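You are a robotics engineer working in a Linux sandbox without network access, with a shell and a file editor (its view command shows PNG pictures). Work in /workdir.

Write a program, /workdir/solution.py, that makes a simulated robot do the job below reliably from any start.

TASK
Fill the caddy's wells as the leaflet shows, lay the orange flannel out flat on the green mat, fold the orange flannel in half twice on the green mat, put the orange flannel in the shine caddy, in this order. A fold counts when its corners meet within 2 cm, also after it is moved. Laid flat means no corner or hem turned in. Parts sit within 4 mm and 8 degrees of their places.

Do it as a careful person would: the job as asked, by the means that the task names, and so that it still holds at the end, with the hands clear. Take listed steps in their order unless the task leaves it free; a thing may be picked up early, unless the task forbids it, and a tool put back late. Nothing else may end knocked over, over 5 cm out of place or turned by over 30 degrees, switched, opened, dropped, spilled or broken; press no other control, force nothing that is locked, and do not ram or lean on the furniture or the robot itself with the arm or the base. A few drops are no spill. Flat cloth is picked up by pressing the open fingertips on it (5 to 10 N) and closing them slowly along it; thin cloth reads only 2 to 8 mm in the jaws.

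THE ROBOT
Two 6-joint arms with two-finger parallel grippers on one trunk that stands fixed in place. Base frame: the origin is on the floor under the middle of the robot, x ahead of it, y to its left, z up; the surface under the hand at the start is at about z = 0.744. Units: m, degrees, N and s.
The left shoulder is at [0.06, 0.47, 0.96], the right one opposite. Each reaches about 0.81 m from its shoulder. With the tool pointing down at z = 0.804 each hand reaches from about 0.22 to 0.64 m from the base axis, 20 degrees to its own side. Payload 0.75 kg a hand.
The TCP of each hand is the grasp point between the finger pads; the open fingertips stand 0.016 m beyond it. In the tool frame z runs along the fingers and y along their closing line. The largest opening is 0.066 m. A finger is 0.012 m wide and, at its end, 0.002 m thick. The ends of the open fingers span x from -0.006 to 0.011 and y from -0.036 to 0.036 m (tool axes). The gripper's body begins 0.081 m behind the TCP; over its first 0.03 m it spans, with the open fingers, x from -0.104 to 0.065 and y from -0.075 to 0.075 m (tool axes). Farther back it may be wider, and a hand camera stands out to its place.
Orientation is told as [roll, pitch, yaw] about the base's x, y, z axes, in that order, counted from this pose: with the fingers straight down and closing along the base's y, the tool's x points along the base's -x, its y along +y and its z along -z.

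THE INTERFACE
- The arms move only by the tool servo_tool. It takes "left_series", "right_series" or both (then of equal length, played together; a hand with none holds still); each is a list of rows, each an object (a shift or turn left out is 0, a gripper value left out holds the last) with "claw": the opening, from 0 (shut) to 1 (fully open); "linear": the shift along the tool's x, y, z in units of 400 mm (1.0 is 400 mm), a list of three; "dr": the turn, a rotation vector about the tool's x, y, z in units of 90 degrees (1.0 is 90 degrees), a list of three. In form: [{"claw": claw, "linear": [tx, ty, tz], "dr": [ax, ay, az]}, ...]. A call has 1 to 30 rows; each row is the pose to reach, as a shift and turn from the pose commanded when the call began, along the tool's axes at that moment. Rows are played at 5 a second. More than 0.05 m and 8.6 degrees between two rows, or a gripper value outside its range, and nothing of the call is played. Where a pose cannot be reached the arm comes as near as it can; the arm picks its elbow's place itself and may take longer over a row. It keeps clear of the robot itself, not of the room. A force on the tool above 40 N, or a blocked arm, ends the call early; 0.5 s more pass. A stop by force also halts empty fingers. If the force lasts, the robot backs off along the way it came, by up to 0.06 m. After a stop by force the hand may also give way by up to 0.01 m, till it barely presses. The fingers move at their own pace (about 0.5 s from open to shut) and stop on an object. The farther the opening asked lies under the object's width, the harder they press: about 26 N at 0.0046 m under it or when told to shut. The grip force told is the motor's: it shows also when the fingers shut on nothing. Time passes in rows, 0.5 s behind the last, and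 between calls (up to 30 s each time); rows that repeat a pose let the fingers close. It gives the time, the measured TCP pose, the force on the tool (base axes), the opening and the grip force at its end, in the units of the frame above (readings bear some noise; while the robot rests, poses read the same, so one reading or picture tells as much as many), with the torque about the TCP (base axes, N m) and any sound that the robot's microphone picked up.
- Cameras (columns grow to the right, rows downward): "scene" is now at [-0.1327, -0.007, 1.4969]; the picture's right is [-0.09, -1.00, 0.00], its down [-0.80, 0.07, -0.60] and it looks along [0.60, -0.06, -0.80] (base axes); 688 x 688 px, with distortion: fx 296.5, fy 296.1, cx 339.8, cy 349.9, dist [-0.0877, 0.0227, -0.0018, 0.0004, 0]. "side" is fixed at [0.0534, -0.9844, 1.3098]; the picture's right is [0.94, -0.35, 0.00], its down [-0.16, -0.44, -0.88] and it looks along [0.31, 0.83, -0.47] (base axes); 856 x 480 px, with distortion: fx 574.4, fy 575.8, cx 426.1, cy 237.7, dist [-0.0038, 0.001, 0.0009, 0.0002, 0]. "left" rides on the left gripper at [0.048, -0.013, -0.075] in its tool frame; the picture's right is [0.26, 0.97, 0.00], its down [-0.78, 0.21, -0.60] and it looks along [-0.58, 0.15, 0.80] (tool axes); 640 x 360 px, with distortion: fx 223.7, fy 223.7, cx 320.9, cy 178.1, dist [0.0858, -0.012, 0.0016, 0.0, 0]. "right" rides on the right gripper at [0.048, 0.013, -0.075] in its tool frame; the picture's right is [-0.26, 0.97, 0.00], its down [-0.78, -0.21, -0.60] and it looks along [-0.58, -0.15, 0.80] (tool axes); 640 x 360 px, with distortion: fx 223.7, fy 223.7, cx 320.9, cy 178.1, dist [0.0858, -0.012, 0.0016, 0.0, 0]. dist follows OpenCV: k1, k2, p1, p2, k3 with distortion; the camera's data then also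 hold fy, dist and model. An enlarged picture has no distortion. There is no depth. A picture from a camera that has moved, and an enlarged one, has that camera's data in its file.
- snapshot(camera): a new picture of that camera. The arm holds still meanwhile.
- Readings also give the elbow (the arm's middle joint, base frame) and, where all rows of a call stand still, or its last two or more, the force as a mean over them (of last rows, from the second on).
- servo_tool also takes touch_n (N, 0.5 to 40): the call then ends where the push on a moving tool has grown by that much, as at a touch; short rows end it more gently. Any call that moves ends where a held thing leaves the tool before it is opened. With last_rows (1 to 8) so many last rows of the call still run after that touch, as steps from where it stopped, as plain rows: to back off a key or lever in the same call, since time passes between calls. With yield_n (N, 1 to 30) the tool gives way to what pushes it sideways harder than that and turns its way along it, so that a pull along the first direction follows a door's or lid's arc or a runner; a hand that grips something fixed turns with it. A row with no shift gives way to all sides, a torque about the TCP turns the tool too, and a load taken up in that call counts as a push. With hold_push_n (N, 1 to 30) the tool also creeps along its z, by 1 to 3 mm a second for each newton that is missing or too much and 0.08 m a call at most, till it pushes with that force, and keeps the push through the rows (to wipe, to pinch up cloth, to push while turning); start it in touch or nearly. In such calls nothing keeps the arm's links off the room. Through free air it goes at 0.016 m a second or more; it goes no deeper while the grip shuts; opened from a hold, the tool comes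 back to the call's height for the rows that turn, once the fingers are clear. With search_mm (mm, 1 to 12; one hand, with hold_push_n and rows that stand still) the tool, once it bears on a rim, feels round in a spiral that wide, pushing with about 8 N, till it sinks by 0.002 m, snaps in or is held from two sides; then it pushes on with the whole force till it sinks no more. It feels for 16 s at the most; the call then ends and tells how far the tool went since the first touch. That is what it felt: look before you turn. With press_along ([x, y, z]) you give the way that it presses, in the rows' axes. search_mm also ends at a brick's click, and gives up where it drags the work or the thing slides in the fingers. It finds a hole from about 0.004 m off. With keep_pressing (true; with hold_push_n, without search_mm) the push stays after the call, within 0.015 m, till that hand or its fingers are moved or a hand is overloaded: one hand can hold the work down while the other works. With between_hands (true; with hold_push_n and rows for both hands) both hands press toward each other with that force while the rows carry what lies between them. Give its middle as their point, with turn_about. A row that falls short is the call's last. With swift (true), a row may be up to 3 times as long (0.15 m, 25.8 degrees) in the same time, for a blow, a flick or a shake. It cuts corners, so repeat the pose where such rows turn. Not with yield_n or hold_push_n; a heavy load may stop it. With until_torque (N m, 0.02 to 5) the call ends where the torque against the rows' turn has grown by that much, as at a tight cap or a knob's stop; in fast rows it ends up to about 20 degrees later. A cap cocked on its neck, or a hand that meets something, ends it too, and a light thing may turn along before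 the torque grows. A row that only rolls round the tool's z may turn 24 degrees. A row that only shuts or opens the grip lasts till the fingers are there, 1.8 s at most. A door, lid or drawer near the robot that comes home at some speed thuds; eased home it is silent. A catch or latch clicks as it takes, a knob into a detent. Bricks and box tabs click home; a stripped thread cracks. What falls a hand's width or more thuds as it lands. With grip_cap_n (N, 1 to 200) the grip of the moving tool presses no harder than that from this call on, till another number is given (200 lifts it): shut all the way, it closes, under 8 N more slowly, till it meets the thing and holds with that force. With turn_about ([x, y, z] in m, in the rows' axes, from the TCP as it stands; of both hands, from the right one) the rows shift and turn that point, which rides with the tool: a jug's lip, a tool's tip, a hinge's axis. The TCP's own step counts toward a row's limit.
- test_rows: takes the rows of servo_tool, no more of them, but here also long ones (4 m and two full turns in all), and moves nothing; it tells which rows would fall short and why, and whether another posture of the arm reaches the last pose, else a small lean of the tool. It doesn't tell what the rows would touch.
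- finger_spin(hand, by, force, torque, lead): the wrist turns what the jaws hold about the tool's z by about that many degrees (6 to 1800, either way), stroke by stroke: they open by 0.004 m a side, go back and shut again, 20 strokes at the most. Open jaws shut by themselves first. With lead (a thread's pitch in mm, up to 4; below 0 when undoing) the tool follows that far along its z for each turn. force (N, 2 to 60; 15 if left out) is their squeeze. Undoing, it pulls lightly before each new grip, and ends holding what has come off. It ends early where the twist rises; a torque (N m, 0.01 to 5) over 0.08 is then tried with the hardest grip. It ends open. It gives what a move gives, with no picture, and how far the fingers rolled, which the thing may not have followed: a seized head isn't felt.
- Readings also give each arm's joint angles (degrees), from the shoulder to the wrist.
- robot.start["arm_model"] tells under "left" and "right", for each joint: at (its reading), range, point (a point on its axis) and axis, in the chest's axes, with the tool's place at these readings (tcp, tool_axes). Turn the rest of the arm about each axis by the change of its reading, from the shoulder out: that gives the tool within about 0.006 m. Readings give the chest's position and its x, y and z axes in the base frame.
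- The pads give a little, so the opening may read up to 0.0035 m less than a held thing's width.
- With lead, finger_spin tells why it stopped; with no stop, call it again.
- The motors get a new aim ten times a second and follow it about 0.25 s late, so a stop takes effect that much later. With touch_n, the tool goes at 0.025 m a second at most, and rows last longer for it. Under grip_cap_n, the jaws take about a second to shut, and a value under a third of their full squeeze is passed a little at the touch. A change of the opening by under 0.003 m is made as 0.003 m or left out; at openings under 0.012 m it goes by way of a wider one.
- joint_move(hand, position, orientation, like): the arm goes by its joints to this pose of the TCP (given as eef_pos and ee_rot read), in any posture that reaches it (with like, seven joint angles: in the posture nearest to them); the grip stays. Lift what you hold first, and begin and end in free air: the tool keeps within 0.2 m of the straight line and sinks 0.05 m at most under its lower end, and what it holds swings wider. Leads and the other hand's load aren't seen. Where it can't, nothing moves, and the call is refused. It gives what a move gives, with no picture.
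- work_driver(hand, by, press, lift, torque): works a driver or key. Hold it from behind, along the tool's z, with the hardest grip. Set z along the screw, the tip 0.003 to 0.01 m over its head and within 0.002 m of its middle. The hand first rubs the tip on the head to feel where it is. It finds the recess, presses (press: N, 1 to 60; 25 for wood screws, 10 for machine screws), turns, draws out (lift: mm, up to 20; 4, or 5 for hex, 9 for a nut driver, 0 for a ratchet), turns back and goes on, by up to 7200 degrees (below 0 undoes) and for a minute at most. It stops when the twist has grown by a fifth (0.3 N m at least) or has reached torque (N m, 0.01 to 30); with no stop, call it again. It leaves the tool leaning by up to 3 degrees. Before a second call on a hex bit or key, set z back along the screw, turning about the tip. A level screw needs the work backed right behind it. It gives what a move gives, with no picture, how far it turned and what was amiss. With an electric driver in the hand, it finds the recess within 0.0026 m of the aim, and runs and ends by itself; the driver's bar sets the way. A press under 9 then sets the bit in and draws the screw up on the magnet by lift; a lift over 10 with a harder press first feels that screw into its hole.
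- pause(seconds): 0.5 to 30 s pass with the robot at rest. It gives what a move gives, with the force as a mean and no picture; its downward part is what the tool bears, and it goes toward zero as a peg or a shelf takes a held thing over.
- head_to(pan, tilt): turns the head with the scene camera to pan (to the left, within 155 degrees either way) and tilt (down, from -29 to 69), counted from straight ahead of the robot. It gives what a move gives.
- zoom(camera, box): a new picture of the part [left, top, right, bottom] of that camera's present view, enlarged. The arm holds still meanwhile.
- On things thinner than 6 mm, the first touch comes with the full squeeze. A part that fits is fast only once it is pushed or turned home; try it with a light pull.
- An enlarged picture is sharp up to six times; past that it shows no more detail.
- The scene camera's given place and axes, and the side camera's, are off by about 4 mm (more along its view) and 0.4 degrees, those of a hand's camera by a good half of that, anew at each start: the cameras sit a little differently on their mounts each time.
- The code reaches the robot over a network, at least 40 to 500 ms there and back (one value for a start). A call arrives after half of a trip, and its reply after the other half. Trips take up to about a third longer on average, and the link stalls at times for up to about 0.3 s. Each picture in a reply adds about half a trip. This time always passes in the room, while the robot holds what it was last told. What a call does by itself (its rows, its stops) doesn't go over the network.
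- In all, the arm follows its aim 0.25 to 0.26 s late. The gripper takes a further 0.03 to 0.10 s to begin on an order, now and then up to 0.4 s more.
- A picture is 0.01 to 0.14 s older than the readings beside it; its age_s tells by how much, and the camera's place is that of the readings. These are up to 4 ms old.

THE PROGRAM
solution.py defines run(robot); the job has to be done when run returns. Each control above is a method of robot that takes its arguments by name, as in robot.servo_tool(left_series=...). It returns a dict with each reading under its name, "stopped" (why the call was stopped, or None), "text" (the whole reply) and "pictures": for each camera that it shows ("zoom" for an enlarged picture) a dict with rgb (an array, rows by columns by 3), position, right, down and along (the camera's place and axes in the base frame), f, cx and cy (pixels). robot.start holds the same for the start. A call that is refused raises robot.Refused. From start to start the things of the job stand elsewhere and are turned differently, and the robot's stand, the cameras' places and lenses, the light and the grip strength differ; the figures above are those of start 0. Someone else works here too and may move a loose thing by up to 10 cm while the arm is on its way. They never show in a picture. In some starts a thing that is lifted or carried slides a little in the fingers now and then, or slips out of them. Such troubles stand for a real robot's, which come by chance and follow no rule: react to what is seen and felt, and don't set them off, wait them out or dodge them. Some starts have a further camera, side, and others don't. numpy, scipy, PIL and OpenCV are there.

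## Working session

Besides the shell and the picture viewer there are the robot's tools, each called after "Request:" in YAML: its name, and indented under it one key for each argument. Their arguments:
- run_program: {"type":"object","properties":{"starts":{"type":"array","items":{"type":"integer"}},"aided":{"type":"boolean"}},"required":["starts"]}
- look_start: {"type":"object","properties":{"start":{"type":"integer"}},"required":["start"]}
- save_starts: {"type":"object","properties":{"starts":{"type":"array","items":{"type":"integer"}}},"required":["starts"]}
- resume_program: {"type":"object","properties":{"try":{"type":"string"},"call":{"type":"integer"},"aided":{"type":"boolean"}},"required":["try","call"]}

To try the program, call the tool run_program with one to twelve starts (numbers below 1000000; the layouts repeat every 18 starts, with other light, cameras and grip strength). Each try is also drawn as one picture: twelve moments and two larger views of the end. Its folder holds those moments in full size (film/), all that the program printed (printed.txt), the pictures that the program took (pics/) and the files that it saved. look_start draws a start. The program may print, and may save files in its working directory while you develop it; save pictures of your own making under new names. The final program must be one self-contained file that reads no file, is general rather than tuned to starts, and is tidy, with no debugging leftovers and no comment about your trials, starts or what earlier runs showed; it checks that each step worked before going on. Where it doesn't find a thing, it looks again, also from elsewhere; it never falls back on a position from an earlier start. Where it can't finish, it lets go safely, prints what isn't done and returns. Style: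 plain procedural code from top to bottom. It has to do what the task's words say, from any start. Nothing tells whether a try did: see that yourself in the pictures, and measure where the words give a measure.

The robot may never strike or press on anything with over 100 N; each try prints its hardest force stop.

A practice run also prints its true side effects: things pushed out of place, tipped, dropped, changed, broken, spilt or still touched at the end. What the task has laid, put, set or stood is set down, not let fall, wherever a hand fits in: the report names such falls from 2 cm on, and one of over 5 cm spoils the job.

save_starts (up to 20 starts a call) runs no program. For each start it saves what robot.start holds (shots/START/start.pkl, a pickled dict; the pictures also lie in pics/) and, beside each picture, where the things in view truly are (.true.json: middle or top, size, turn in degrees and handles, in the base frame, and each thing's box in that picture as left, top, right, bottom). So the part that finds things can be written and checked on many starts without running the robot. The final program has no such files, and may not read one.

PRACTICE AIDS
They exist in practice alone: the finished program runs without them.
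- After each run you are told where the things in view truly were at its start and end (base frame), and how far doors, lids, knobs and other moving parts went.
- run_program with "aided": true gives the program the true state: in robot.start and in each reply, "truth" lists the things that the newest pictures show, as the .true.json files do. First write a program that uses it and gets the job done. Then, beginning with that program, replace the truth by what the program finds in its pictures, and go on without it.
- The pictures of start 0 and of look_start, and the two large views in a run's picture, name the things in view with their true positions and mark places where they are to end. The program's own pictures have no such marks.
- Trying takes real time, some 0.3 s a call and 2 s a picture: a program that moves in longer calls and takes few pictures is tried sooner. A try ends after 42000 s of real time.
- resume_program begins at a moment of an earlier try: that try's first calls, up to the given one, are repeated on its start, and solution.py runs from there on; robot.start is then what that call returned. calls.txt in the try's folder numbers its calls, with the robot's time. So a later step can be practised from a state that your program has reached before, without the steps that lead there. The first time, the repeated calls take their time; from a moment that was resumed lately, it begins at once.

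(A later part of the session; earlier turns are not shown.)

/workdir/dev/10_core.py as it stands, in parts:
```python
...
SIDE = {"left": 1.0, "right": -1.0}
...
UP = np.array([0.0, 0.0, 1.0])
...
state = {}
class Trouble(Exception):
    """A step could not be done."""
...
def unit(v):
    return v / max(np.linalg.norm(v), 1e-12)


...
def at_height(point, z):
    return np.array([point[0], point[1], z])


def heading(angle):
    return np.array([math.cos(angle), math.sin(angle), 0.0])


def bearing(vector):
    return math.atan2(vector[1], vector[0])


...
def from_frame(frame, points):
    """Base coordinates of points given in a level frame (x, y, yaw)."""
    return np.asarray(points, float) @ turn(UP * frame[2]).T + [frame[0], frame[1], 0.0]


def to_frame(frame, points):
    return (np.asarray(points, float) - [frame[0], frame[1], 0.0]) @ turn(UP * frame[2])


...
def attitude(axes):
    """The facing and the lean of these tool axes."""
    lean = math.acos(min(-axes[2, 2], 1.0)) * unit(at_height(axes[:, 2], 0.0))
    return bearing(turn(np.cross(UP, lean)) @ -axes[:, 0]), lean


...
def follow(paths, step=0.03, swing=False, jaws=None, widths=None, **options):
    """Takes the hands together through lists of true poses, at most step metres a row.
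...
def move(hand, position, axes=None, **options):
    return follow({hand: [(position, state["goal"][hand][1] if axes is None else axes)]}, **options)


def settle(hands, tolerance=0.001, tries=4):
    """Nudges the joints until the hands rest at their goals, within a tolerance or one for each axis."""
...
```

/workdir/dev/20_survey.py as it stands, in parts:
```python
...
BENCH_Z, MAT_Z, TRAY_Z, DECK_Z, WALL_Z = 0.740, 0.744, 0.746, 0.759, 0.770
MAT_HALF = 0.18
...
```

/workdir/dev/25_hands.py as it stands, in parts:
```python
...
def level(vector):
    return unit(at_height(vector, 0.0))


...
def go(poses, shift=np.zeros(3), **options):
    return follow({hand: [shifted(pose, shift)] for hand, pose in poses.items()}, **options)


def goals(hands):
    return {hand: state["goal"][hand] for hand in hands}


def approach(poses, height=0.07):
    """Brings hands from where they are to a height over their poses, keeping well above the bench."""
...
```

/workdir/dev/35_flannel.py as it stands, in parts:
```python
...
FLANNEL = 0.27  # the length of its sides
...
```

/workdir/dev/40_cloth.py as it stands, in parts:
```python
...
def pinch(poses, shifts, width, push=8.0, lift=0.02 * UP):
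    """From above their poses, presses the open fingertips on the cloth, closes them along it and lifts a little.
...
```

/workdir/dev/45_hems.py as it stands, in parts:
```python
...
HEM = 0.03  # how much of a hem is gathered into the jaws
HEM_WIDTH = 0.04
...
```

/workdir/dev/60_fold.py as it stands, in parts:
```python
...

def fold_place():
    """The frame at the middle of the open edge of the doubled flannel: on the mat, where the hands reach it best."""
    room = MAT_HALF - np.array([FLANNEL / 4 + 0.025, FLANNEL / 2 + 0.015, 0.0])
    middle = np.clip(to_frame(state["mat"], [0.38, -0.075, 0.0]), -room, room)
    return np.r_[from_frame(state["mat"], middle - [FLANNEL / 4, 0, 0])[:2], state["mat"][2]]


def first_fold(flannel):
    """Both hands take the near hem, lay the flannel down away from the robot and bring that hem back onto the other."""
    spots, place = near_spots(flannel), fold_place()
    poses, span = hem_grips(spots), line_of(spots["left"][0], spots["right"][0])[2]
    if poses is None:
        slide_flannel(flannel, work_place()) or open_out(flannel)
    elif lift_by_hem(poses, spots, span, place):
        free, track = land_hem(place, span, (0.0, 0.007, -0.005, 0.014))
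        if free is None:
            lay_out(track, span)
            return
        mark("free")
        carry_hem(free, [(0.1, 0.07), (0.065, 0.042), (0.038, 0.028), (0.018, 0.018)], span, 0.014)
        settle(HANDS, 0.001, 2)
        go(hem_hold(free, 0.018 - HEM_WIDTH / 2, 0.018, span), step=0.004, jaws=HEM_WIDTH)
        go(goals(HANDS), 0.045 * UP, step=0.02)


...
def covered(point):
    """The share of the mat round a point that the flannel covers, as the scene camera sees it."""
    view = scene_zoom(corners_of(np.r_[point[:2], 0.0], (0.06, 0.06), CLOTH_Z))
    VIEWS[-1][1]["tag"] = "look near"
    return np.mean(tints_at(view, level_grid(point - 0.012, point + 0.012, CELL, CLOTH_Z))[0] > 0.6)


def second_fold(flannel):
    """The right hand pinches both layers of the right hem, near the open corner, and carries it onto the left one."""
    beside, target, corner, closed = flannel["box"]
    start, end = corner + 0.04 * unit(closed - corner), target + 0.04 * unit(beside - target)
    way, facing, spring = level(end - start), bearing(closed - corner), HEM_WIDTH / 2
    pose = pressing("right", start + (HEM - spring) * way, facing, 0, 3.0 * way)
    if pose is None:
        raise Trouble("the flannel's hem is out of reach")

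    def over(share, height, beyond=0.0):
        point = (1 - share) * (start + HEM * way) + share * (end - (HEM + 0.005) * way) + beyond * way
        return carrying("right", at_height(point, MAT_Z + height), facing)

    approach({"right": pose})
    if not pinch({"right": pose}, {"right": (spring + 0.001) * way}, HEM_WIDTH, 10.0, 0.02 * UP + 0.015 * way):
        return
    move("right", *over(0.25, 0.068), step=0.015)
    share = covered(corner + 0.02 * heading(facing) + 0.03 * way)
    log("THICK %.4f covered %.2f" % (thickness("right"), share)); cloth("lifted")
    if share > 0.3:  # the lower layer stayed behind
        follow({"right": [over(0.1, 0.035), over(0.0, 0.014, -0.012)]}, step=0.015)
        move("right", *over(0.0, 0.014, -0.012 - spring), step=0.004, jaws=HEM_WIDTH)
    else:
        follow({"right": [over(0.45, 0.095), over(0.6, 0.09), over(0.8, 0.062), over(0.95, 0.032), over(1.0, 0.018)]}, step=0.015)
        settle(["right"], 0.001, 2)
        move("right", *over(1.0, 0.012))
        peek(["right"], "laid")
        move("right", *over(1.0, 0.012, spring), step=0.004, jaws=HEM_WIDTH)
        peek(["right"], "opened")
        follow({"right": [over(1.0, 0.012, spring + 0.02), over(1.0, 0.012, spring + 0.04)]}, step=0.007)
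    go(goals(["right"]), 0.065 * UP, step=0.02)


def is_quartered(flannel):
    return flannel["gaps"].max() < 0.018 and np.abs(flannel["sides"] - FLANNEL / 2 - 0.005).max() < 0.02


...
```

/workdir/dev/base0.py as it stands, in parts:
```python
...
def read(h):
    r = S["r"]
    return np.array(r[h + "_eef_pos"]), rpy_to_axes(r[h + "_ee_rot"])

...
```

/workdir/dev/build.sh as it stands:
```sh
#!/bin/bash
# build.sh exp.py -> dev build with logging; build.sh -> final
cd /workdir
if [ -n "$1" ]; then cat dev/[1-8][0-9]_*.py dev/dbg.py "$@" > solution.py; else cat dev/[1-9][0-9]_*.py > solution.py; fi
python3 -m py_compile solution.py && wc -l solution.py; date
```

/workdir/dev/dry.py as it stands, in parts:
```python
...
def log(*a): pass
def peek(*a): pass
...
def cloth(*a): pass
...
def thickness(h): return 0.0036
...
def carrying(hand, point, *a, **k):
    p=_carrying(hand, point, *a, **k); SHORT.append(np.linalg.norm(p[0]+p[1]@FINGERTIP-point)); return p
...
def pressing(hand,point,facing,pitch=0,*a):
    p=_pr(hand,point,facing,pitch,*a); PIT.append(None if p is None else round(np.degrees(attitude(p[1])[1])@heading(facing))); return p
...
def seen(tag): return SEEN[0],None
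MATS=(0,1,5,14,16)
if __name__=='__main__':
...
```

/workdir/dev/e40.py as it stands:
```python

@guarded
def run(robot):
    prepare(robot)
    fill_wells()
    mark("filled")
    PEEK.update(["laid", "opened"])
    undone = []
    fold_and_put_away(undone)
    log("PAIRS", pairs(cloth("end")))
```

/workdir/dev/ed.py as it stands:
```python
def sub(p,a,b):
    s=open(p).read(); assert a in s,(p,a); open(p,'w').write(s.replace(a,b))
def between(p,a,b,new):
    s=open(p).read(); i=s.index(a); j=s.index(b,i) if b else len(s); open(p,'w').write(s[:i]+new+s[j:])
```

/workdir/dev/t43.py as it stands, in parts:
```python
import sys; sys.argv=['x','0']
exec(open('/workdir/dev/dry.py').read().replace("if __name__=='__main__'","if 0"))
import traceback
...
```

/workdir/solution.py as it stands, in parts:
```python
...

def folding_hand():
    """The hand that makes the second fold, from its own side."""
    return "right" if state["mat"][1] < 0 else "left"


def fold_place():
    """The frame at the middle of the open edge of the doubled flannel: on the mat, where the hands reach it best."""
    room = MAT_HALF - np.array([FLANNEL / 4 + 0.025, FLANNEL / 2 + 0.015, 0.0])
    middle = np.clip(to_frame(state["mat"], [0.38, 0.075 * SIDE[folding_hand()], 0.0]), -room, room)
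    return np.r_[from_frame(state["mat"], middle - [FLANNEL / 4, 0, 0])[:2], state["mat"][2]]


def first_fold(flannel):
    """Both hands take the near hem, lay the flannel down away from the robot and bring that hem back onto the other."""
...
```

```bash
cd /workdir && python3 - <<'E'
exec(open('dev/ed.py').read())
p='dev/60_fold.py'
between(p,'def fold_place','def first_fold','''def folding_hand():
    """The hand that reaches both ends of the doubled flannel best."""
    return "left" if state["mat"][1] > 0.04 else "right"


def fold_place():
    """The frame at the middle of the open edge of the doubled flannel: on the mat, toward the folding hand."""
    room = MAT_HALF - np.array([FLANNEL / 4 + 0.025, FLANNEL / 2 + 0.01, 0.0])
    middle = np.clip(to_frame(state["mat"], [0.38, 0.085 * SIDE[folding_hand()], 0.0]), -room, room)
    return np.r_[from_frame(state["mat"], middle - [FLANNEL / 4, 0, 0])[:2], state["mat"][2]]


''')
between(p,'def second_fold','def is_quartered','''def second_fold(flannel):
    """One hand pinches both layers of the right hem, near the open corner, and carries it onto the left one.

    The finger that stood outside the hem then sweeps the gathered flap over."""
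    hand, (beside, target, corner, closed) = folding_hand(), flannel["box"]
    start, end = corner + 0.04 * unit(closed - corner), target + 0.04 * unit(beside - target)
    way, facing, half = level(end - start), bearing(closed - corner), HEM_WIDTH / 2
    pose = pressing(hand, start + (HEM - half) * way, facing, 0, 3.0 * way)
    if pose is None:
        raise Trouble("the flannel's hem is out of reach")

    def over(share, height, beyond=0.0, spread=0.0):
        point = at_height((1 - share) * (start + HEM * way) + share * (end - (HEM + 0.005) * way) + beyond * way, MAT_Z + height)
        return carrying(hand, point + spread * carrying(hand, point + spread * way, facing)[1][:, 1], facing)

    approach({hand: pose})
    if not pinch({hand: pose}, {hand: (half + 0.001) * way}, HEM_WIDTH, 10.0, 0.02 * UP + 0.015 * way):
        return
    move(hand, *over(0.25, 0.068), step=0.015)
    share = covered(corner + 0.02 * heading(facing) + 0.03 * way)
    log("THICK %.4f covered %.2f" % (thickness(hand), share)); cloth("lifted")
    if share > 0.3:  # the lower layer stayed behind
        follow({hand: [over(0.1, 0.035), over(0.0, 0.014, -0.012)]}, step=0.015)
        move(hand, *over(0.0, 0.014, -0.012 - half), step=0.004, jaws=HEM_WIDTH)
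    else:
        follow({hand: [over(0.45, 0.095), over(0.6, 0.09), over(0.8, 0.062), over(0.95, 0.032), over(1.0, 0.018)]}, step=0.015)
        settle([hand], 0.001, 2)
        move(hand, *over(1.0, 0.012))
        peek([hand], "laid")
        move(hand, *over(1.0, 0.012, 0.0, half), step=0.004, jaws=HEM_WIDTH)
        peek([hand], "opened")
        follow({hand: [over(1.0, 0.012, beyond, half) for beyond in (0.02, 0.04)]}, step=0.007)
    go(goals([hand]), 0.065 * UP, step=0.02)


''')
sub('dev/dry.py','MATS=(0,1,5,14,16)','MATS=(0,1,5,11,16)')
E
python3 dev/dry.py 0 f2 stow; python3 dev/dry.py 3 f1 f2 stow
```

```text
f2  0 [0]  r q2< 73 q4   -0..  4 q5  36.. 89 q6   -0.. 61 j 12 x0.254 short 0 clash 0
f2  1 [0]  r q2< 72 q4   -0..  4 q5  39.. 89 q6   -0.. 59 j 12 x0.267 short 0 clash 0
f2  5 [12]  l q2< 73 q4   -0.. 14 q5  39.. 89 q6  -69..  0 j  8 x0.278 short 0 clash 0
f2 11 [0]  r q2< 73 q4   -0..  3 q5  43.. 89 q6   -0.. 64 j 10 x0.233 short 0 clash 0
f2 16 [0]  r q2< 73 q4   -0..  3 q5  41.. 89 q6   -0.. 62 j 10 x0.246 short 0 clash 0
stow  0 [0, 0]  l q2< 60 q4   -0..  0 q5  60.. 89 q6   -0..  0 j  8 x0.263 r q2< 63 q4   -0..  4 q5  40.. 89 q6  -20..  3 j  6 x0.278 short 0 clash 0
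stow  1 [0, 0]  l q2< 63 q4   -0..  0 q5  63.. 89 q6   -0..  0 j  9 x0.278 r q2< 68 q4   -0..  3 q5  54.. 89 q6  -18..  0 j  6 x0.278 short 0 clash 0
stow  5 [0, 30]  l q2< 39 q4   -0..  0 q5  38.. 89 q6   -0..  0 j  7 x0.278 r q2< 76 q4   -7..  0 q5  39.. 89 q6   -0.. 24 j  7 x0.278 short 0 clash 0
stow 11 [0, 6]  l q2< 49 q4   -0..  0 q5  49.. 89 q6   -0..  0 j  6 x0.278 r q2< 73 q4   -0..  3 q5  47.. 89 q6   -0.. 19 j  7 x0.278 short 0 clash 0
stow 16 [0, 10]  l q2< 52 q4   -0..  0 q5  51.. 89 q6   -0..  0 j  6 x0.278 r q2< 74 q4   -0..  3 q5  55.. 89 q6   -0.. 16 j  7 x0.278 short 0 clash 0
f1  0 [14, 14]  l q2< 74 q4  -17..  1 q5  41.. 96 q6   -0.. 63 j 11 x0.200 r q2< 59 q4   -6.. 22 q5  24.. 89 q6  -76..  1 j  9 x0.220 short 0 clash 0
f1  1 [14, 14]  l q2< 74 q4  -26..  1 q5  27.. 93 q6   -0.. 73 j 10 x0.227 r q2< 66 q4   -6.. 19 q5  28.. 89 q6  -77..  1 j 10 x0.247 short 0 clash 0
f1  5 [14, 14]  l q2< 66 q4  -20..  1 q5  29.. 90 q6   -0.. 74 j  9 x0.212 r q2< 72 q4   -6.. 10 q5  33.. 94 q6  -59..  1 j 16 x0.213 short 0 clash 0
f1 11 [14, 14]  l q2< 73 q4  -17..  1 q5  31.. 90 q6   -0.. 64 j 11 x0.205 r q2< 68 q4   -6.. 12 q5  30.. 89 q6  -65..  1 j 10 x0.218 short 0 clash 0
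f1 16 [14, 14]  l q2< 74 q4  -17..  1 q5  35.. 91 q6   -0.. 67 j 13 x0.232 r q2< 71 q4   -6.. 12 q5  33.. 89 q6  -66..  1 j 11 x0.244 short 0 clash 0
f2  0 [0]  r q2< 72 q4   -6.. -2 q5  36.. 89 q6    0.. 62 j 10 x0.248 short 0 clash 0
f2  1 [0]  r q2< 73 q4   -6.. -2 q5  39.. 89 q6    0.. 60 j 12 x0.261 short 0 clash 0
f2  5 [20]  l q2< 75 q4    1.. 24 q5  40.. 90 q6  -77..  1 j  7 x0.292 short 0 clash 0
f2 11 [0]  r q2< 72 q4   -6.. -3 q5  42.. 89 q6    0.. 65 j  9 x0.228 short 0 clash 0
f2 16 [0]  r q2< 73 q4   -6.. -3 q5  41.. 89 q6    0.. 63 j 10 x0.240 short 0 clash 0
stow  0 [0, 0]  l q2< 64 q4    1..  1 q5  61.. 90 q6   -0..  0 j  8 x0.246 r q2< 64 q4   -6.. -2 q5  40.. 89 q6  -19..  4 j  6 x0.273 short 0 clash 0
stow  1 [0, 0]  l q2< 67 q4    1..  1 q5  64.. 90 q6   -0..  0 j  9 x0.261 r q2< 68 q4   -6.. -2 q5  54.. 89 q6  -17..  1 j  6 x0.273 short 0 clash 0
stow  5 [0, 32]  l q2< 43 q4    1..  1 q5  39.. 90 q6   -0..  0 j  7 x0.291 r q2< 75 q4  -14.. -3 q5  34.. 89 q6    0.. 24 j  6 x0.273 short 0 clash 0
stow 11 [0, 6]  l q2< 54 q4    1..  1 q5  50.. 90 q6   -0..  0 j  6 x0.280 r q2< 73 q4   -6.. -3 q5  47.. 89 q6    0.. 19 j  7 x0.273 short 0 clash 0
stow 16 [0, 10]  l q2< 56 q4    1..  1 q5  52.. 90 q6   -0..  0 j  6 x0.291 r q2< 74 q4   -6.. -3 q5  54.. 89 q6    0.. 17 j  7 x0.273 short 0 clash 0
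```

```bash
cd /workdir && python3 - <<'E'
exec(open('dev/ed.py').read())
p='dev/60_fold.py'
sub(p,'0.085 * SIDE','0.09 * SIDE')
sub(p,'''        return carrying(hand, point + spread * carrying(hand, point + spread * way, facing)[1][:, 1], facing)''',
'''        tilt = np.degrees(attitude(pose[1])[1] @ heading(facing)) * heading(facing)
        return carrying(hand, point + spread * carrying(hand, point + spread * way, facing, tilt)[1][:, 1], facing, tilt)''')
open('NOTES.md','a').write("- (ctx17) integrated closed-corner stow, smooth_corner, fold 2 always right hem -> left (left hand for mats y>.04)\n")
E
python3 dev/dry.py 3 f2; dev/build.sh dev/_cache.py dev/e40.py
```

```text
f2  0 [0]  r q2< 72 q4   -6.. -2 q5  36.. 89 q6    0.. 62 j 10 x0.248 short 0 clash 0
f2  1 [0]  r q2< 73 q4   -6.. -2 q5  39.. 89 q6    0.. 60 j 12 x0.261 short 0 clash 0
f2  5 [16]  l q2< 75 q4    1.. 30 q5  23.. 90 q6  -73..  1 j 11 x0.292 short 0 clash 0
f2 11 [0]  r q2< 72 q4   -6.. -3 q5  42.. 89 q6    0.. 65 j  9 x0.228 short 0 clash 0
f2 16 [0]  r q2< 73 q4   -6.. -3 q5  41.. 89 q6    0.. 63 j 10 x0.240 short 0 clash 0
2338 solution.py
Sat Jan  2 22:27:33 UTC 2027
```

Request:
run_program:
  starts: [1,3,5,7,9,11,12,14,16,20,24,28]
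  aided: true

```text
start 1: the program ran to its end; ended at 499 s after 341 calls; force stops 0; side effects: none; picture: runs/093_start1/film.png
truly, at the start (base frame, m): wax tin middle [0.344, 0.299, 0.753], turned -88.0 degrees; dauber middle [0.312, 0.089, 0.779], turned -42.0 degrees; cream jar middle [0.4, 0.086, 0.764], turned -93.0 degrees; edge dye bottle middle [0.374, 0.156, 0.777], turned -101.0 degrees; orange flannel middle [0.636, 0.19, 0.753], its own corners [[0.668, 0.173, 0.741], [0.637, 0.086, 0.741], [0.622, 0.079, 0.749], [0.544, 0.26, 0.741]], 37% lying open; green mat top [0.495, -0.135, 0.744], turned -90.0 degrees; caddy top [0.525, -0.46, 0.746], turned -90.0 degrees; shine caddy middle [0.485, -0.46, 0.756], turned -90.0 degrees; leaflet middle [0.767, -0.334, 0.873], turned -96.0 degrees
truly, at the end (base frame, m): wax tin middle [0.383, -0.379, 0.759], turned -155.0 degrees; dauber middle [0.383, -0.442, 0.785], turned -168.0 degrees; cream jar middle [0.383, -0.501, 0.77], turned 134.0 degrees; edge dye bottle middle [0.384, -0.559, 0.783], turned 126.0 degrees; orange flannel middle [0.527, -0.462, 0.752], its own corners [[0.526, -0.371, 0.756], [0.542, -0.375, 0.758], [0.511, -0.382, 0.761], [0.518, -0.364, 0.75]], 27% lying open; green mat top [0.495, -0.135, 0.744], turned -90.0 degrees; caddy top [0.526, -0.462, 0.746], turned -90.0 degrees; dark heel lift middle [0.394, 0.623, 0.761], turned 0.0 degrees; rubber top piece middle [0.394, 0.535, 0.762], turned 0.0 degrees; steel shank middle [0.43, 0.473, 0.76], turned 0.0 degrees; dark heel lift middle [0.494, 0.623, 0.761], turned 0.0 degrees; leather sole middle [0.495, 0.723, 0.768], turned 0.0 degrees; cork filler middle [0.497, 0.536, 0.76], turned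 0.0 degrees; parts board middle [0.495, 0.615, 0.756], turned -90.0 degrees; shine caddy middle [0.486, -0.462, 0.756], turned -90.0 degrees; heel dowel middle [0.523, 0.475, 0.769], turned 0.0 degrees
<run_path>.Trouble: the folds did not hold

start 3: the program ran to its end; ended at 598 s after 391 calls; force stops 0; side effects: none; picture: runs/093_start3/film.png
truly, at the start (base frame, m): wax tin middle [0.38, 0.354, 0.753], turned -11.0 degrees; dauber middle [0.336, 0.139, 0.779], turned -23.0 degrees; cream jar middle [0.301, 0.279, 0.764], turned 109.0 degrees; edge dye bottle middle [0.296, 0.374, 0.777], turned -120.0 degrees; orange flannel middle [0.579, 0.285, 0.755], its own corners [[0.613, 0.268, 0.741], [0.58, 0.194, 0.741], [0.61, 0.187, 0.741], [0.486, 0.32, 0.741]], 35% lying open; green mat top [0.445, -0.085, 0.744], turned -90.0 degrees; caddy top [0.475, -0.41, 0.746], turned -90.0 degrees; steel shank middle [0.38, 0.523, 0.76], turned 0.0 degrees; heel dowel middle [0.473, 0.525, 0.769], turned 0.0 degrees; heel dowel middle [0.518, 0.525, 0.769], turned 0.0 degrees; rubber top piece middle [0.344, 0.585, 0.762], turned 0.0 degrees; cork filler middle [0.447, 0.586, 0.76], turned 0.0 degrees; toe plate middle [0.541, 0.585, 0.761], turned 0.0 degrees
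truly, at the end (base frame, m): wax tin middle [0.329, -0.326, 0.759], turned -86.0 degrees; dauber middle [0.33, -0.388, 0.785], turned -30.0 degrees; cream jar middle [0.329, -0.445, 0.77], turned -51.0 degrees; edge dye bottle middle [0.329, -0.503, 0.783], turned 73.0 degrees; orange flannel middle [0.476, -0.408, 0.75], its own corners [[0.469, -0.311, 0.749], [0.479, -0.336, 0.757], [0.473, -0.333, 0.765], [0.465, -0.312, 0.747]], 27% lying open; green mat top [0.445, -0.085, 0.744], turned -90.0 degrees; caddy top [0.473, -0.409, 0.746], turned -90.0 degrees; rubber top piece middle [0.344, 0.585, 0.762], turned 0.0 degrees; dark heel lift middle [0.344, 0.673, 0.761], turned 0.0 degrees; steel shank middle [0.38, 0.523, 0.76], turned 0.0 degrees; cork filler middle [0.447, 0.586, 0.76], turned 0.0 degrees; dark heel lift middle [0.444, 0.673, 0.761], turned 0.0 degrees; parts board middle [0.445, 0.665, 0.756], turned -90.0 degrees; heel dowel middle [0.473, 0.525, 0.769], turned 0.0 degrees; leather sole middle [0.445, 0.773, 0.768], turned 0.0 degrees; heel dowel middle [0.518, 0.525, 0.769], turned 0.0 degrees

start 5: the program ran to its end; ended at 511 s after 347 calls; force stops 0; side effects: none; picture: runs/093_start5/film.png
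truly, at the start (base frame, m): wax tin middle [0.352, 0.513, 0.753], turned 90.0 degrees; dauber middle [0.337, 0.302, 0.779], turned -141.0 degrees; cream jar middle [0.345, 0.402, 0.764], turned -33.0 degrees; edge dye bottle middle [0.435, 0.313, 0.777], turned 137.0 degrees; orange flannel middle [0.593, 0.403, 0.756], its own corners [[0.616, 0.38, 0.741], [0.583, 0.298, 0.741], [0.624, 0.305, 0.742], [0.514, 0.458, 0.741]], 32% lying open; green mat top [0.445, 0.065, 0.744], turned -90.0 degrees; caddy top [0.475, -0.26, 0.746], turned -90.0 degrees; shine caddy middle [0.435, -0.26, 0.756], turned -90.0 degrees; steel shank middle [0.38, 0.673, 0.76], turned 0.0 degrees; heel dowel middle [0.473, 0.675, 0.769], turned 0.0 degrees; heel dowel middle [0.518, 0.675, 0.769], turned 0.0 degrees
truly, at the end (base frame, m): wax tin middle [0.331, -0.178, 0.759], turned 7.0 degrees; dauber middle [0.331, -0.241, 0.785], turned -162.0 degrees; cream jar middle [0.331, -0.297, 0.77], turned -79.0 degrees; edge dye bottle middle [0.331, -0.355, 0.783], turned 119.0 degrees; orange flannel middle [0.464, -0.265, 0.751], its own corners [[0.446, -0.175, 0.754], [0.452, -0.174, 0.758], [0.445, -0.18, 0.76], [0.441, -0.178, 0.749]], 26% lying open; green mat top [0.445, 0.065, 0.744], turned -90.0 degrees; caddy top [0.475, -0.26, 0.746], turned -90.0 degrees; steel shank middle [0.38, 0.673, 0.76], turned 0.0 degrees; rubber top piece middle [0.344, 0.735, 0.762], turned 0.0 degrees; heel dowel middle [0.473, 0.675, 0.769], turned 0.0 degrees; cork filler middle [0.447, 0.736, 0.76], turned 0.0 degrees; dark heel lift middle [0.344, 0.823, 0.761], turned 0.0 degrees; toe half middle [0.478, -0.698, 0.761], turned 0.0 degrees; heel dowel middle [0.518, 0.675, 0.769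], turned 0.0 degrees; toe half middle [0.477, -0.782, 0.761], turned 0.0 degrees; dark heel lift middle [0.444, 0.823, 0.761], turned 0.0 degrees

start 7: the program ran to its end; ended at 884 s after 545 calls; force stops 0; side effects: none; picture: runs/093_start7/film.png
truly, at the start (base frame, m): wax tin middle [0.327, 0.327, 0.753], turned 171.0 degrees; dauber middle [0.307, 0.157, 0.779], turned -72.0 degrees; cream jar middle [0.402, 0.125, 0.764], turned -127.0 degrees; edge dye bottle middle [0.305, 0.067, 0.777], turned -38.0 degrees; orange flannel middle [0.548, 0.2, 0.755], its own corners [[0.584, 0.195, 0.741], [0.605, 0.104, 0.741], [0.622, 0.14, 0.743], [0.471, 0.199, 0.741]], 32% lying open; green mat top [0.445, -0.135, 0.744], turned -90.0 degrees; caddy top [0.475, -0.46, 0.746], turned -90.0 degrees; shine caddy middle [0.435, -0.46, 0.756], turned -90.0 degrees; leaflet middle [0.724, -0.276, 0.873], turned -93.0 degrees
truly, at the end (base frame, m): wax tin middle [0.329, -0.376, 0.759], turned 93.0 degrees; dauber middle [0.329, -0.439, 0.785], turned -76.0 degrees; cream jar middle [0.329, -0.495, 0.77], turned 31.0 degrees; edge dye bottle middle [0.329, -0.553, 0.783], turned -168.0 degrees; orange flannel middle [0.45, -0.09, 0.746], its own corners [[0.317, 0.044, 0.759], [0.32, -0.227, 0.745], [0.573, -0.223, 0.758], [0.497, -0.018, 0.753]], 93% lying open; green mat top [0.445, -0.135, 0.744], turned -90.0 degrees; caddy top [0.473, -0.459, 0.746], turned -90.0 degrees; dark heel lift middle [0.344, 0.623, 0.761], turned 0.0 degrees; rubber top piece middle [0.344, 0.535, 0.762], turned 0.0 degrees; dark heel lift middle [0.444, 0.623, 0.761], turned 0.0 degrees; steel shank middle [0.38, 0.473, 0.76], turned 0.0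 degrees; cork filler middle [0.447, 0.536, 0.76], turned 0.0 degrees; leather sole middle [0.445, 0.723, 0.768], turned 0.0 degrees; parts board middle [0.445, 0.615, 0.756], turned -90.0 degrees; heel dowel middle [0.473, 0.475, 0.769], turned 0.0 degrees; shine caddy middle [0.433, -0.459, 0.756], turned -90.0 degrees
<run_path>.Trouble: the flannel would not lie flat

start 9: the program ran to its end; ended at 575 s after 356 calls; force stops 0; side effects: none; picture: runs/093_start9/film.png
truly, at the start (base frame, m): wax tin middle [0.348, 0.399, 0.753], turned 103.0 degrees; dauber middle [0.3, 0.301, 0.779], turned 110.0 degrees; cream jar middle [0.374, 0.479, 0.764], turned -29.0 degrees; edge dye bottle middle [0.424, 0.316, 0.777], turned 65.0 degrees; orange flannel middle [0.589, 0.411, 0.756], its own corners [[0.614, 0.402, 0.741], [0.597, 0.319, 0.741], [0.643, 0.329, 0.742], [0.491, 0.436, 0.741]], 34% lying open; green mat top [0.445, 0.065, 0.744], turned -90.0 degrees; caddy top [0.475, -0.26, 0.746], turned -90.0 degrees; shine caddy middle [0.435, -0.26, 0.756], turned -90.0 degrees; steel shank middle [0.38, 0.673, 0.76], turned 0.0 degrees; heel dowel middle [0.473, 0.675, 0.769], turned 0.0 degrees; heel dowel middle [0.518, 0.675, 0.769], turned 0.0 degrees; rubber top piece middle [0.344, 0.735, 0.762], turned 0.0 degrees
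truly, at the end (base frame, m): wax tin middle [0.333, -0.176, 0.759], turned 3.0 degrees; dauber middle [0.331, -0.241, 0.785], turned 94.0 degrees; cream jar middle [0.331, -0.297, 0.77], turned -88.0 degrees; edge dye bottle middle [0.331, -0.355, 0.783], turned 48.0 degrees; orange flannel middle [0.454, -0.266, 0.752], its own corners [[0.42, -0.181, 0.748], [0.429, -0.19, 0.765], [0.424, -0.174, 0.761], [0.423, -0.182, 0.749]], 26% lying open; green mat top [0.445, 0.065, 0.744], turned -90.0 degrees; caddy top [0.475, -0.26, 0.746], turned -90.0 degrees; steel shank middle [0.38, 0.673, 0.76], turned 0.0 degrees; rubber top piece middle [0.344, 0.735, 0.762], turned 0.0 degrees; heel dowel middle [0.473, 0.675, 0.769], turned 0.0 degrees; cork filler middle [0.447, 0.736, 0.76], turned 0.0 degrees; dark heel lift middle [0.344, 0.823, 0.761], turned 0.0 degrees; toe half middle [0.478, -0.698, 0.761], turned 0.0 degrees; heel dowel middle [0.518, 0.675, 0.769], turned 0.0 degrees; toe half middle [0.477, -0.782, 0.761], turned 0.0 degrees; dark heel lift middle [0.444, 0.823, 0.761], turned 0.0 degrees
<run_path>.Trouble: the folds did not hold

start 11: the program ran to its end; ended at 539 s after 356 calls; force stops 0; side effects: none; picture: runs/093_start11/film.png
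truly, at the start (base frame, m): wax tin middle [0.306, 0.321, 0.753], turned -24.0 degrees; dauber middle [0.272, 0.21, 0.779], turned -115.0 degrees; cream jar middle [0.415, 0.285, 0.764], turned -65.0 degrees; edge dye bottle middle [0.326, 0.234, 0.777], turned -170.0 degrees; orange flannel middle [0.534, 0.423, 0.756], its own corners [[0.554, 0.404, 0.741], [0.522, 0.324, 0.761], [0.565, 0.345, 0.751], [0.458, 0.468, 0.741]], 29% lying open; green mat top [0.445, 0.015, 0.744], turned -90.0 degrees; caddy top [0.475, -0.31, 0.746], turned -90.0 degrees; steel shank middle [0.38, 0.623, 0.76], turned 0.0 degrees
truly, at the end (base frame, m): wax tin middle [0.332, -0.229, 0.759], turned -79.0 degrees; dauber middle [0.333, -0.293, 0.785], turned -32.0 degrees; cream jar middle [0.334, -0.35, 0.77], turned -95.0 degrees; edge dye bottle middle [0.333, -0.407, 0.783], turned -167.0 degrees; orange flannel middle [0.473, -0.321, 0.752], its own corners [[0.446, -0.234, 0.753], [0.454, -0.243, 0.764], [0.47, -0.227, 0.76], [0.448, -0.236, 0.753]], 26% lying open; green mat top [0.445, 0.015, 0.744], turned -90.0 degrees; caddy top [0.477, -0.312, 0.746], turned -90.0 degrees; rubber top piece middle [0.344, 0.685, 0.762], turned 0.0 degrees; steel shank middle [0.38, 0.623, 0.76], turned 0.0 degrees; dark heel lift middle [0.344, 0.773, 0.761], turned 0.0 degrees; cork filler middle [0.447, 0.686, 0.76], turned 0.0 degrees; heel dowel middle [0.473, 0.625, 0.769], turned 0.0 degrees; dark heel lift middle [0.444, 0.773, 0.761], turned 0.0 degrees; heel dowel middle [0.518, 0.625, 0.769], turned 0.0 degrees; toe half middle [0.478, -0.748, 0.761], turned 0.0 degrees; parts board middle [0.445, 0.765, 0.756], turned -90.0 degrees
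<run_path>.Trouble: the folds did not hold

start 12: the program ran to its end; ended at 873 s after 479 calls; force stops 0; side effects: none; picture: runs/093_start12/film.png
truly, at the start (base frame, m): wax tin middle [0.24, 0.217, 0.753], turned 143.0 degrees; dauber middle [0.265, 0.424, 0.779], turned 169.0 degrees; cream jar middle [0.317, 0.267, 0.764], turned -90.0 degrees; edge dye bottle middle [0.333, 0.174, 0.777], turned -100.0 degrees; orange flannel middle [0.496, 0.279, 0.756], its own corners [[0.525, 0.268, 0.741], [0.498, 0.177, 0.741], [0.547, 0.194, 0.744], [0.43, 0.31, 0.741]], 29% lying open; green mat top [0.395, -0.085, 0.744], turned -90.0 degrees; caddy top [0.425, -0.41, 0.746], turned -90.0 degrees; steel shank middle [0.33, 0.523, 0.76], turned 0.0 degrees; heel dowel middle [0.423, 0.525, 0.769], turned 0.0 degrees; heel dowel middle [0.468, 0.525, 0.769], turned 0.0 degrees; cork filler middle [0.397, 0.586, 0.76], turned 0.0 degrees; rubber top piece middle [0.294, 0.585, 0.762], turned 0.0 degrees
truly, at the end (base frame, m): wax tin middle [0.279, -0.325, 0.759], turned 18.0 degrees; dauber middle [0.28, -0.39, 0.785], turned 130.0 degrees; cream jar middle [0.279, -0.446, 0.77], turned 113.0 degrees; edge dye bottle middle [0.279, -0.503, 0.783], turned 118.0 degrees; orange flannel middle [0.436, -0.063, 0.747], its own corners [[0.559, -0.2, 0.759], [0.562, 0.056, 0.764], [0.305, 0.077, 0.751], [0.303, -0.195, 0.754]], 97% lying open; green mat top [0.395, -0.085, 0.744], turned -90.0 degrees; caddy top [0.423, -0.409, 0.746], turned -90.0 degrees; rubber top piece middle [0.294, 0.585, 0.762], turned 0.0 degrees; dark heel lift middle [0.294, 0.673, 0.761], turned 0.0 degrees; dark heel lift middle [0.394, 0.673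, 0.761], turned 0.0 degrees; cork filler middle [0.397, 0.586, 0.76], turned 0.0 degrees; steel shank middle [0.33, 0.523, 0.76], turned 0.0 degrees; parts board middle [0.395, 0.665, 0.756], turned -90.0 degrees; heel dowel middle [0.423, 0.525, 0.769], turned 0.0 degrees; leather sole middle [0.395, 0.773, 0.768], turned 0.0 degrees; heel dowel middle [0.468, 0.525, 0.769], turned 0.0 degrees
<run_path>.Trouble: the flannel would not lie flat

start 14: the program ran to its end; ended at 563 s after 356 calls; force stops 0; side effects: none; picture: runs/093_start14/film.png
truly, at the start (base frame, m): wax tin middle [0.238, 0.553, 0.753], turned 164.0 degrees; dauber middle [0.225, 0.315, 0.779], turned -136.0 degrees; cream jar middle [0.325, 0.525, 0.764], turned -42.0 degrees; edge dye bottle middle [0.285, 0.388, 0.777], turned -92.0 degrees; orange flannel middle [0.476, 0.44, 0.755], its own corners [[0.515, 0.427, 0.741], [0.477, 0.344, 0.741], [0.482, 0.336, 0.743], [0.403, 0.479, 0.742]], 37% lying open; green mat top [0.345, 0.065, 0.744], turned -90.0 degrees; caddy top [0.375, -0.26, 0.746], turned -90.0 degrees; shine caddy middle [0.335, -0.26, 0.756], turned -90.0 degrees; leaflet middle [0.627, -0.01, 0.873], turned -94.0 degrees; heel dowel middle [0.372, 0.675, 0.769], turned 0.0 degrees; heel dowel middle [0.417, 0.675, 0.769], turned 0.0 degrees; steel shank middle [0.28, 0.673, 0.76], turned 0.0 degrees; cork filler middle [0.347, 0.736, 0.76], turned 0.0 degrees
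truly, at the end (base frame, m): wax tin middle [0.231, -0.176, 0.759], turned 104.0 degrees; dauber middle [0.231, -0.241, 0.785], turned 48.0 degrees; cream jar middle [0.231, -0.297, 0.77], turned 131.0 degrees; edge dye bottle middle [0.231, -0.356, 0.783], turned -59.0 degrees; orange flannel middle [0.391, -0.259, 0.752], its own corners [[0.407, -0.166, 0.748], [0.408, -0.173, 0.747], [0.408, -0.18, 0.761], [0.41, -0.167, 0.757]], 25% lying open; green mat top [0.345, 0.065, 0.744], turned -90.0 degrees; caddy top [0.375, -0.26, 0.746], turned -90.0 degrees; steel shank middle [0.28, 0.673, 0.76], turned 0.0 degrees; heel dowel middle [0.372, 0.675, 0.769], turned 0.0 degrees; rubber top piece middle [0.244, 0.735, 0.762], turned 0.0 degrees; heel dowel middle [0.417, 0.675, 0.769], turned 0.0 degrees; cork filler middle [0.347, 0.736, 0.76], turned 0.0 degrees; toe half middle [0.378, -0.698, 0.761], turned 0.0 degrees; toe plate middle [0.441, 0.735, 0.761], turned 0.0 degrees; toe half middle [0.378, -0.782, 0.761], turned 0.0 degrees; dark heel lift middle [0.244, 0.823, 0.761], turned 0.0 degrees

start 16: the program ran to its end; ended at 590 s after 356 calls; force stops 0; side effects: none; picture: runs/093_start16/film.png
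truly, at the start (base frame, m): wax tin middle [0.326, 0.432, 0.753], turned -46.0 degrees; dauber middle [0.463, 0.463, 0.779], turned -102.0 degrees; cream jar middle [0.451, 0.294, 0.764], turned 157.0 degrees; edge dye bottle middle [0.341, 0.328, 0.777], turned 33.0 degrees; orange flannel middle [0.623, 0.375, 0.757], its own corners [[0.663, 0.368, 0.741], [0.658, 0.281, 0.741], [0.696, 0.303, 0.743], [0.518, 0.397, 0.741]], 30% lying open; green mat top [0.495, 0.015, 0.744], turned -90.0 degrees; caddy top [0.525, -0.31, 0.746], turned -90.0 degrees; steel shank middle [0.43, 0.623, 0.76], turned 0.0 degrees; shine caddy middle [0.485, -0.31, 0.756], turned -90.0 degrees
truly, at the end (base frame, m): wax tin middle [0.38, -0.229, 0.759], turned -126.0 degrees; dauber middle [0.382, -0.29, 0.785], turned -146.0 degrees; cream jar middle [0.38, -0.348, 0.77], turned 119.0 degrees; edge dye bottle middle [0.379, -0.405, 0.783], turned 25.0 degrees; orange flannel middle [0.536, -0.313, 0.751], its own corners [[0.541, -0.223, 0.748], [0.542, -0.224, 0.754], [0.551, -0.217, 0.759], [0.538, -0.26, 0.782]], 26% lying open; green mat top [0.495, 0.015, 0.744], turned -90.0 degrees; caddy top [0.524, -0.311, 0.746], turned -90.0 degrees; rubber top piece middle [0.394, 0.685, 0.762], turned 0.0 degrees; steel shank middle [0.43, 0.623, 0.76], turned 0.0 degrees; dark heel lift middle [0.394, 0.773, 0.761], turned 0.0 degrees; cork filler middle [0.497, 0.686, 0.76], turned 0.0 degrees; heel dowel middle [0.523, 0.625, 0.769], turned 0.0 degrees; dark heel lift middle [0.494, 0.773, 0.761], turned 0.0 degrees; toe half middle [0.528, -0.748, 0.761], turned 0.0 degrees; parts board middle [0.495, 0.765, 0.756], turned -90.0 degrees; heel dowel middle [0.568, 0.625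, 0.769], turned 0.0 degrees

start 20: the program ran to its end; ended at 751 s after 400 calls; force stops 0; side effects: none; picture: runs/093_start20/film.png
truly, at the start (base frame, m): wax tin middle [0.357, 0.349, 0.753], turned 146.0 degrees; dauber middle [0.269, 0.063, 0.779], turned -17.0 degrees; cream jar middle [0.381, 0.215, 0.764], turned -94.0 degrees; edge dye bottle middle [0.36, 0.147, 0.777], turned 86.0 degrees; orange flannel middle [0.531, 0.164, 0.755], its own corners [[0.561, 0.152, 0.741], [0.532, 0.056, 0.741], [0.546, 0.065, 0.743], [0.446, 0.223, 0.741]], 37% lying open; green mat top [0.445, -0.135, 0.744], turned -90.0 degrees; caddy top [0.475, -0.46, 0.746], turned -90.0 degrees; shine caddy middle [0.435, -0.46, 0.756], turned -90.0 degrees; leaflet middle [0.737, -0.318, 0.873], turned -89.0 degrees; steel shank middle [0.38, 0.473, 0.76], turned 0.0 degrees; heel dowel middle [0.473, 0.475, 0.769], turned 0.0 degrees
truly, at the end (base frame, m): wax tin middle [0.33, -0.375, 0.759], turned 53.0 degrees; dauber middle [0.332, -0.438, 0.785], turned -15.0 degrees; cream jar middle [0.328, -0.494, 0.77], turned 28.0 degrees; edge dye bottle middle [0.328, -0.551, 0.783], turned -55.0 degrees; orange flannel middle [0.49, -0.467, 0.751], its own corners [[0.497, -0.374, 0.751], [0.484, -0.394, 0.772], [0.492, -0.376, 0.76], [0.499, -0.379, 0.751]], 25% lying open; green mat top [0.445, -0.135, 0.744], turned -90.0 degrees; caddy top [0.473, -0.459, 0.746], turned -91.0 degrees; dark heel lift middle [0.344, 0.623, 0.761], turned 0.0 degrees; rubber top piece middle [0.344, 0.535, 0.762], turned 0.0 degrees; dark heel lift middle [0.444, 0.623, 0.761], turned 0.0 degrees; steel shank middle [0.38, 0.473, 0.76], turned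 0.0 degrees; cork filler middle [0.447, 0.536, 0.76], turned 0.0 degrees; leather sole middle [0.445, 0.723, 0.768], turned 0.0 degrees; parts board middle [0.445, 0.615, 0.756], turned -90.0 degrees; heel dowel middle [0.473, 0.475, 0.769], turned 0.0 degrees; shine caddy middle [0.433, -0.459, 0.756], turned -91.0 degrees
<run_path>.Trouble: the folds did not hold

start 24: the program ran to its end; ended at 649 s after 379 calls; force stops 0; side effects: none; picture: runs/093_start24/film.png
truly, at the start (base frame, m): wax tin middle [0.394, 0.424, 0.753], turned 115.0 degrees; dauber middle [0.274, 0.415, 0.779], turned 19.0 degrees; cream jar middle [0.302, 0.221, 0.764], turned 175.0 degrees; edge dye bottle middle [0.315, 0.492, 0.777], turned -34.0 degrees; orange flannel middle [0.558, 0.342, 0.756], its own corners [[0.584, 0.334, 0.741], [0.557, 0.244, 0.741], [0.604, 0.265, 0.744], [0.483, 0.371, 0.741]], 31% lying open; green mat top [0.445, -0.035, 0.744], turned -90.0 degrees; caddy top [0.475, -0.36, 0.746], turned -90.0 degrees; heel dowel middle [0.473, 0.575, 0.769], turned 0.0 degrees; steel shank middle [0.38, 0.573, 0.76], turned 0.0 degrees; heel dowel middle [0.518, 0.575, 0.769], turned 0.0 degrees; cork filler middle [0.447, 0.636, 0.76], turned 0.0 degrees; rubber top piece middle [0.344, 0.635, 0.762], turned 0.0 degrees; toe plate middle [0.541, 0.635, 0.761], turned 0.0 degrees; dark heel lift middle [0.444, 0.723, 0.761], turned 0.0 degrees; dark heel lift middle [0.344, 0.723, 0.761], turned 0.0 degrees; parts board middle [0.445, 0.715, 0.756], turned -90.0 degrees
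truly, at the end (base frame, m): wax tin middle [0.337, -0.278, 0.759], turned -20.0 degrees; dauber middle [0.337, -0.341, 0.785], turned -55.0 degrees; cream jar middle [0.337, -0.399, 0.77], turned 35.0 degrees; edge dye bottle middle [0.337, -0.457, 0.783], turned 131.0 degrees; orange flannel middle [0.476, -0.359, 0.751], its own corners [[0.451, -0.269, 0.747], [0.454, -0.271, 0.754], [0.475, -0.268, 0.76], [0.465, -0.298, 0.775]], 26% lying open; green mat top [0.445, -0.035, 0.744], turned -90.0 degrees; caddy top [0.481, -0.361, 0.746], turned -90.0 degrees; rubber top piece middle [0.344, 0.635, 0.762], turned 0.0 degrees; steel shank middle [0.38, 0.573, 0.76], turned 0.0 degrees; dark heel lift middle [0.344, 0.723, 0.761], turned 0.0 degrees; cork filler middle [0.447, 0.636, 0.76], turned 0.0 degrees; heel dowel middle [0.473, 0.575, 0.769], turned 0.0 degrees; dark heel lift middle [0.444, 0.723, 0.761], turned 0.0 degrees; parts board middle [0.445, 0.715, 0.756], turned -90.0 degrees; heel dowel middle [0.518, 0.575, 0.769], turned 0.0 degrees; toe plate middle [0.541, 0.635, 0.761], turned 0.0 degrees

start 28: the program ran to its end; ended at 584 s after 373 calls; force stops 0; side effects: none; picture: runs/093_start28/film.png
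truly, at the start (base frame, m): wax tin middle [0.362, 0.267, 0.753], turned 124.0 degrees; dauber middle [0.502, 0.32, 0.779], turned -89.0 degrees; cream jar middle [0.381, 0.115, 0.764], turned -20.0 degrees; edge dye bottle middle [0.475, 0.092, 0.777], turned 46.0 degrees; orange flannel middle [0.651, 0.185, 0.758], its own corners [[0.677, 0.177, 0.741], [0.64, 0.088, 0.741], [0.698, 0.104, 0.75], [0.555, 0.264, 0.742]], 30% lying open; green mat top [0.495, -0.135, 0.744], turned -90.0 degrees; caddy top [0.525, -0.46, 0.746], turned -90.0 degrees; steel shank middle [0.43, 0.473, 0.76], turned 0.0 degrees
truly, at the end (base frame, m): wax tin middle [0.381, -0.377, 0.759], turned 67.0 degrees; dauber middle [0.383, -0.441, 0.785], turned 118.0 degrees; cream jar middle [0.382, -0.498, 0.77], turned -162.0 degrees; edge dye bottle middle [0.383, -0.555, 0.783], turned -95.0 degrees; orange flannel middle [0.522, -0.462, 0.751], its own corners [[0.499, -0.372, 0.749], [0.499, -0.372, 0.747], [0.511, -0.388, 0.767], [0.526, -0.368, 0.756]], 27% lying open; green mat top [0.495, -0.135, 0.744], turned -90.0 degrees; caddy top [0.525, -0.46, 0.746], turned -90.0 degrees; dark heel lift middle [0.394, 0.623, 0.761], turned 0.0 degrees; rubber top piece middle [0.394, 0.535, 0.762], turned 0.0 degrees; steel shank middle [0.43, 0.473, 0.76], turned 0.0 degrees; dark heel lift middle [0.494, 0.623, 0.761], turned 0.0 degrees; cork filler middle [0.497, 0.536, 0.76], turned 0.0 degrees; parts board middle [0.495, 0.615, 0.756], turned -90.0 degrees; leather sole middle [0.495, 0.723, 0.768], turned 0.0 degrees; shine caddy middle [0.485, -0.46, 0.756], turned -90.0 degrees; heel dowel middle [0.523, 0.475, 0.769], turned 0.0 degrees
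<run_path>.Trouble: the folds did not hold
```

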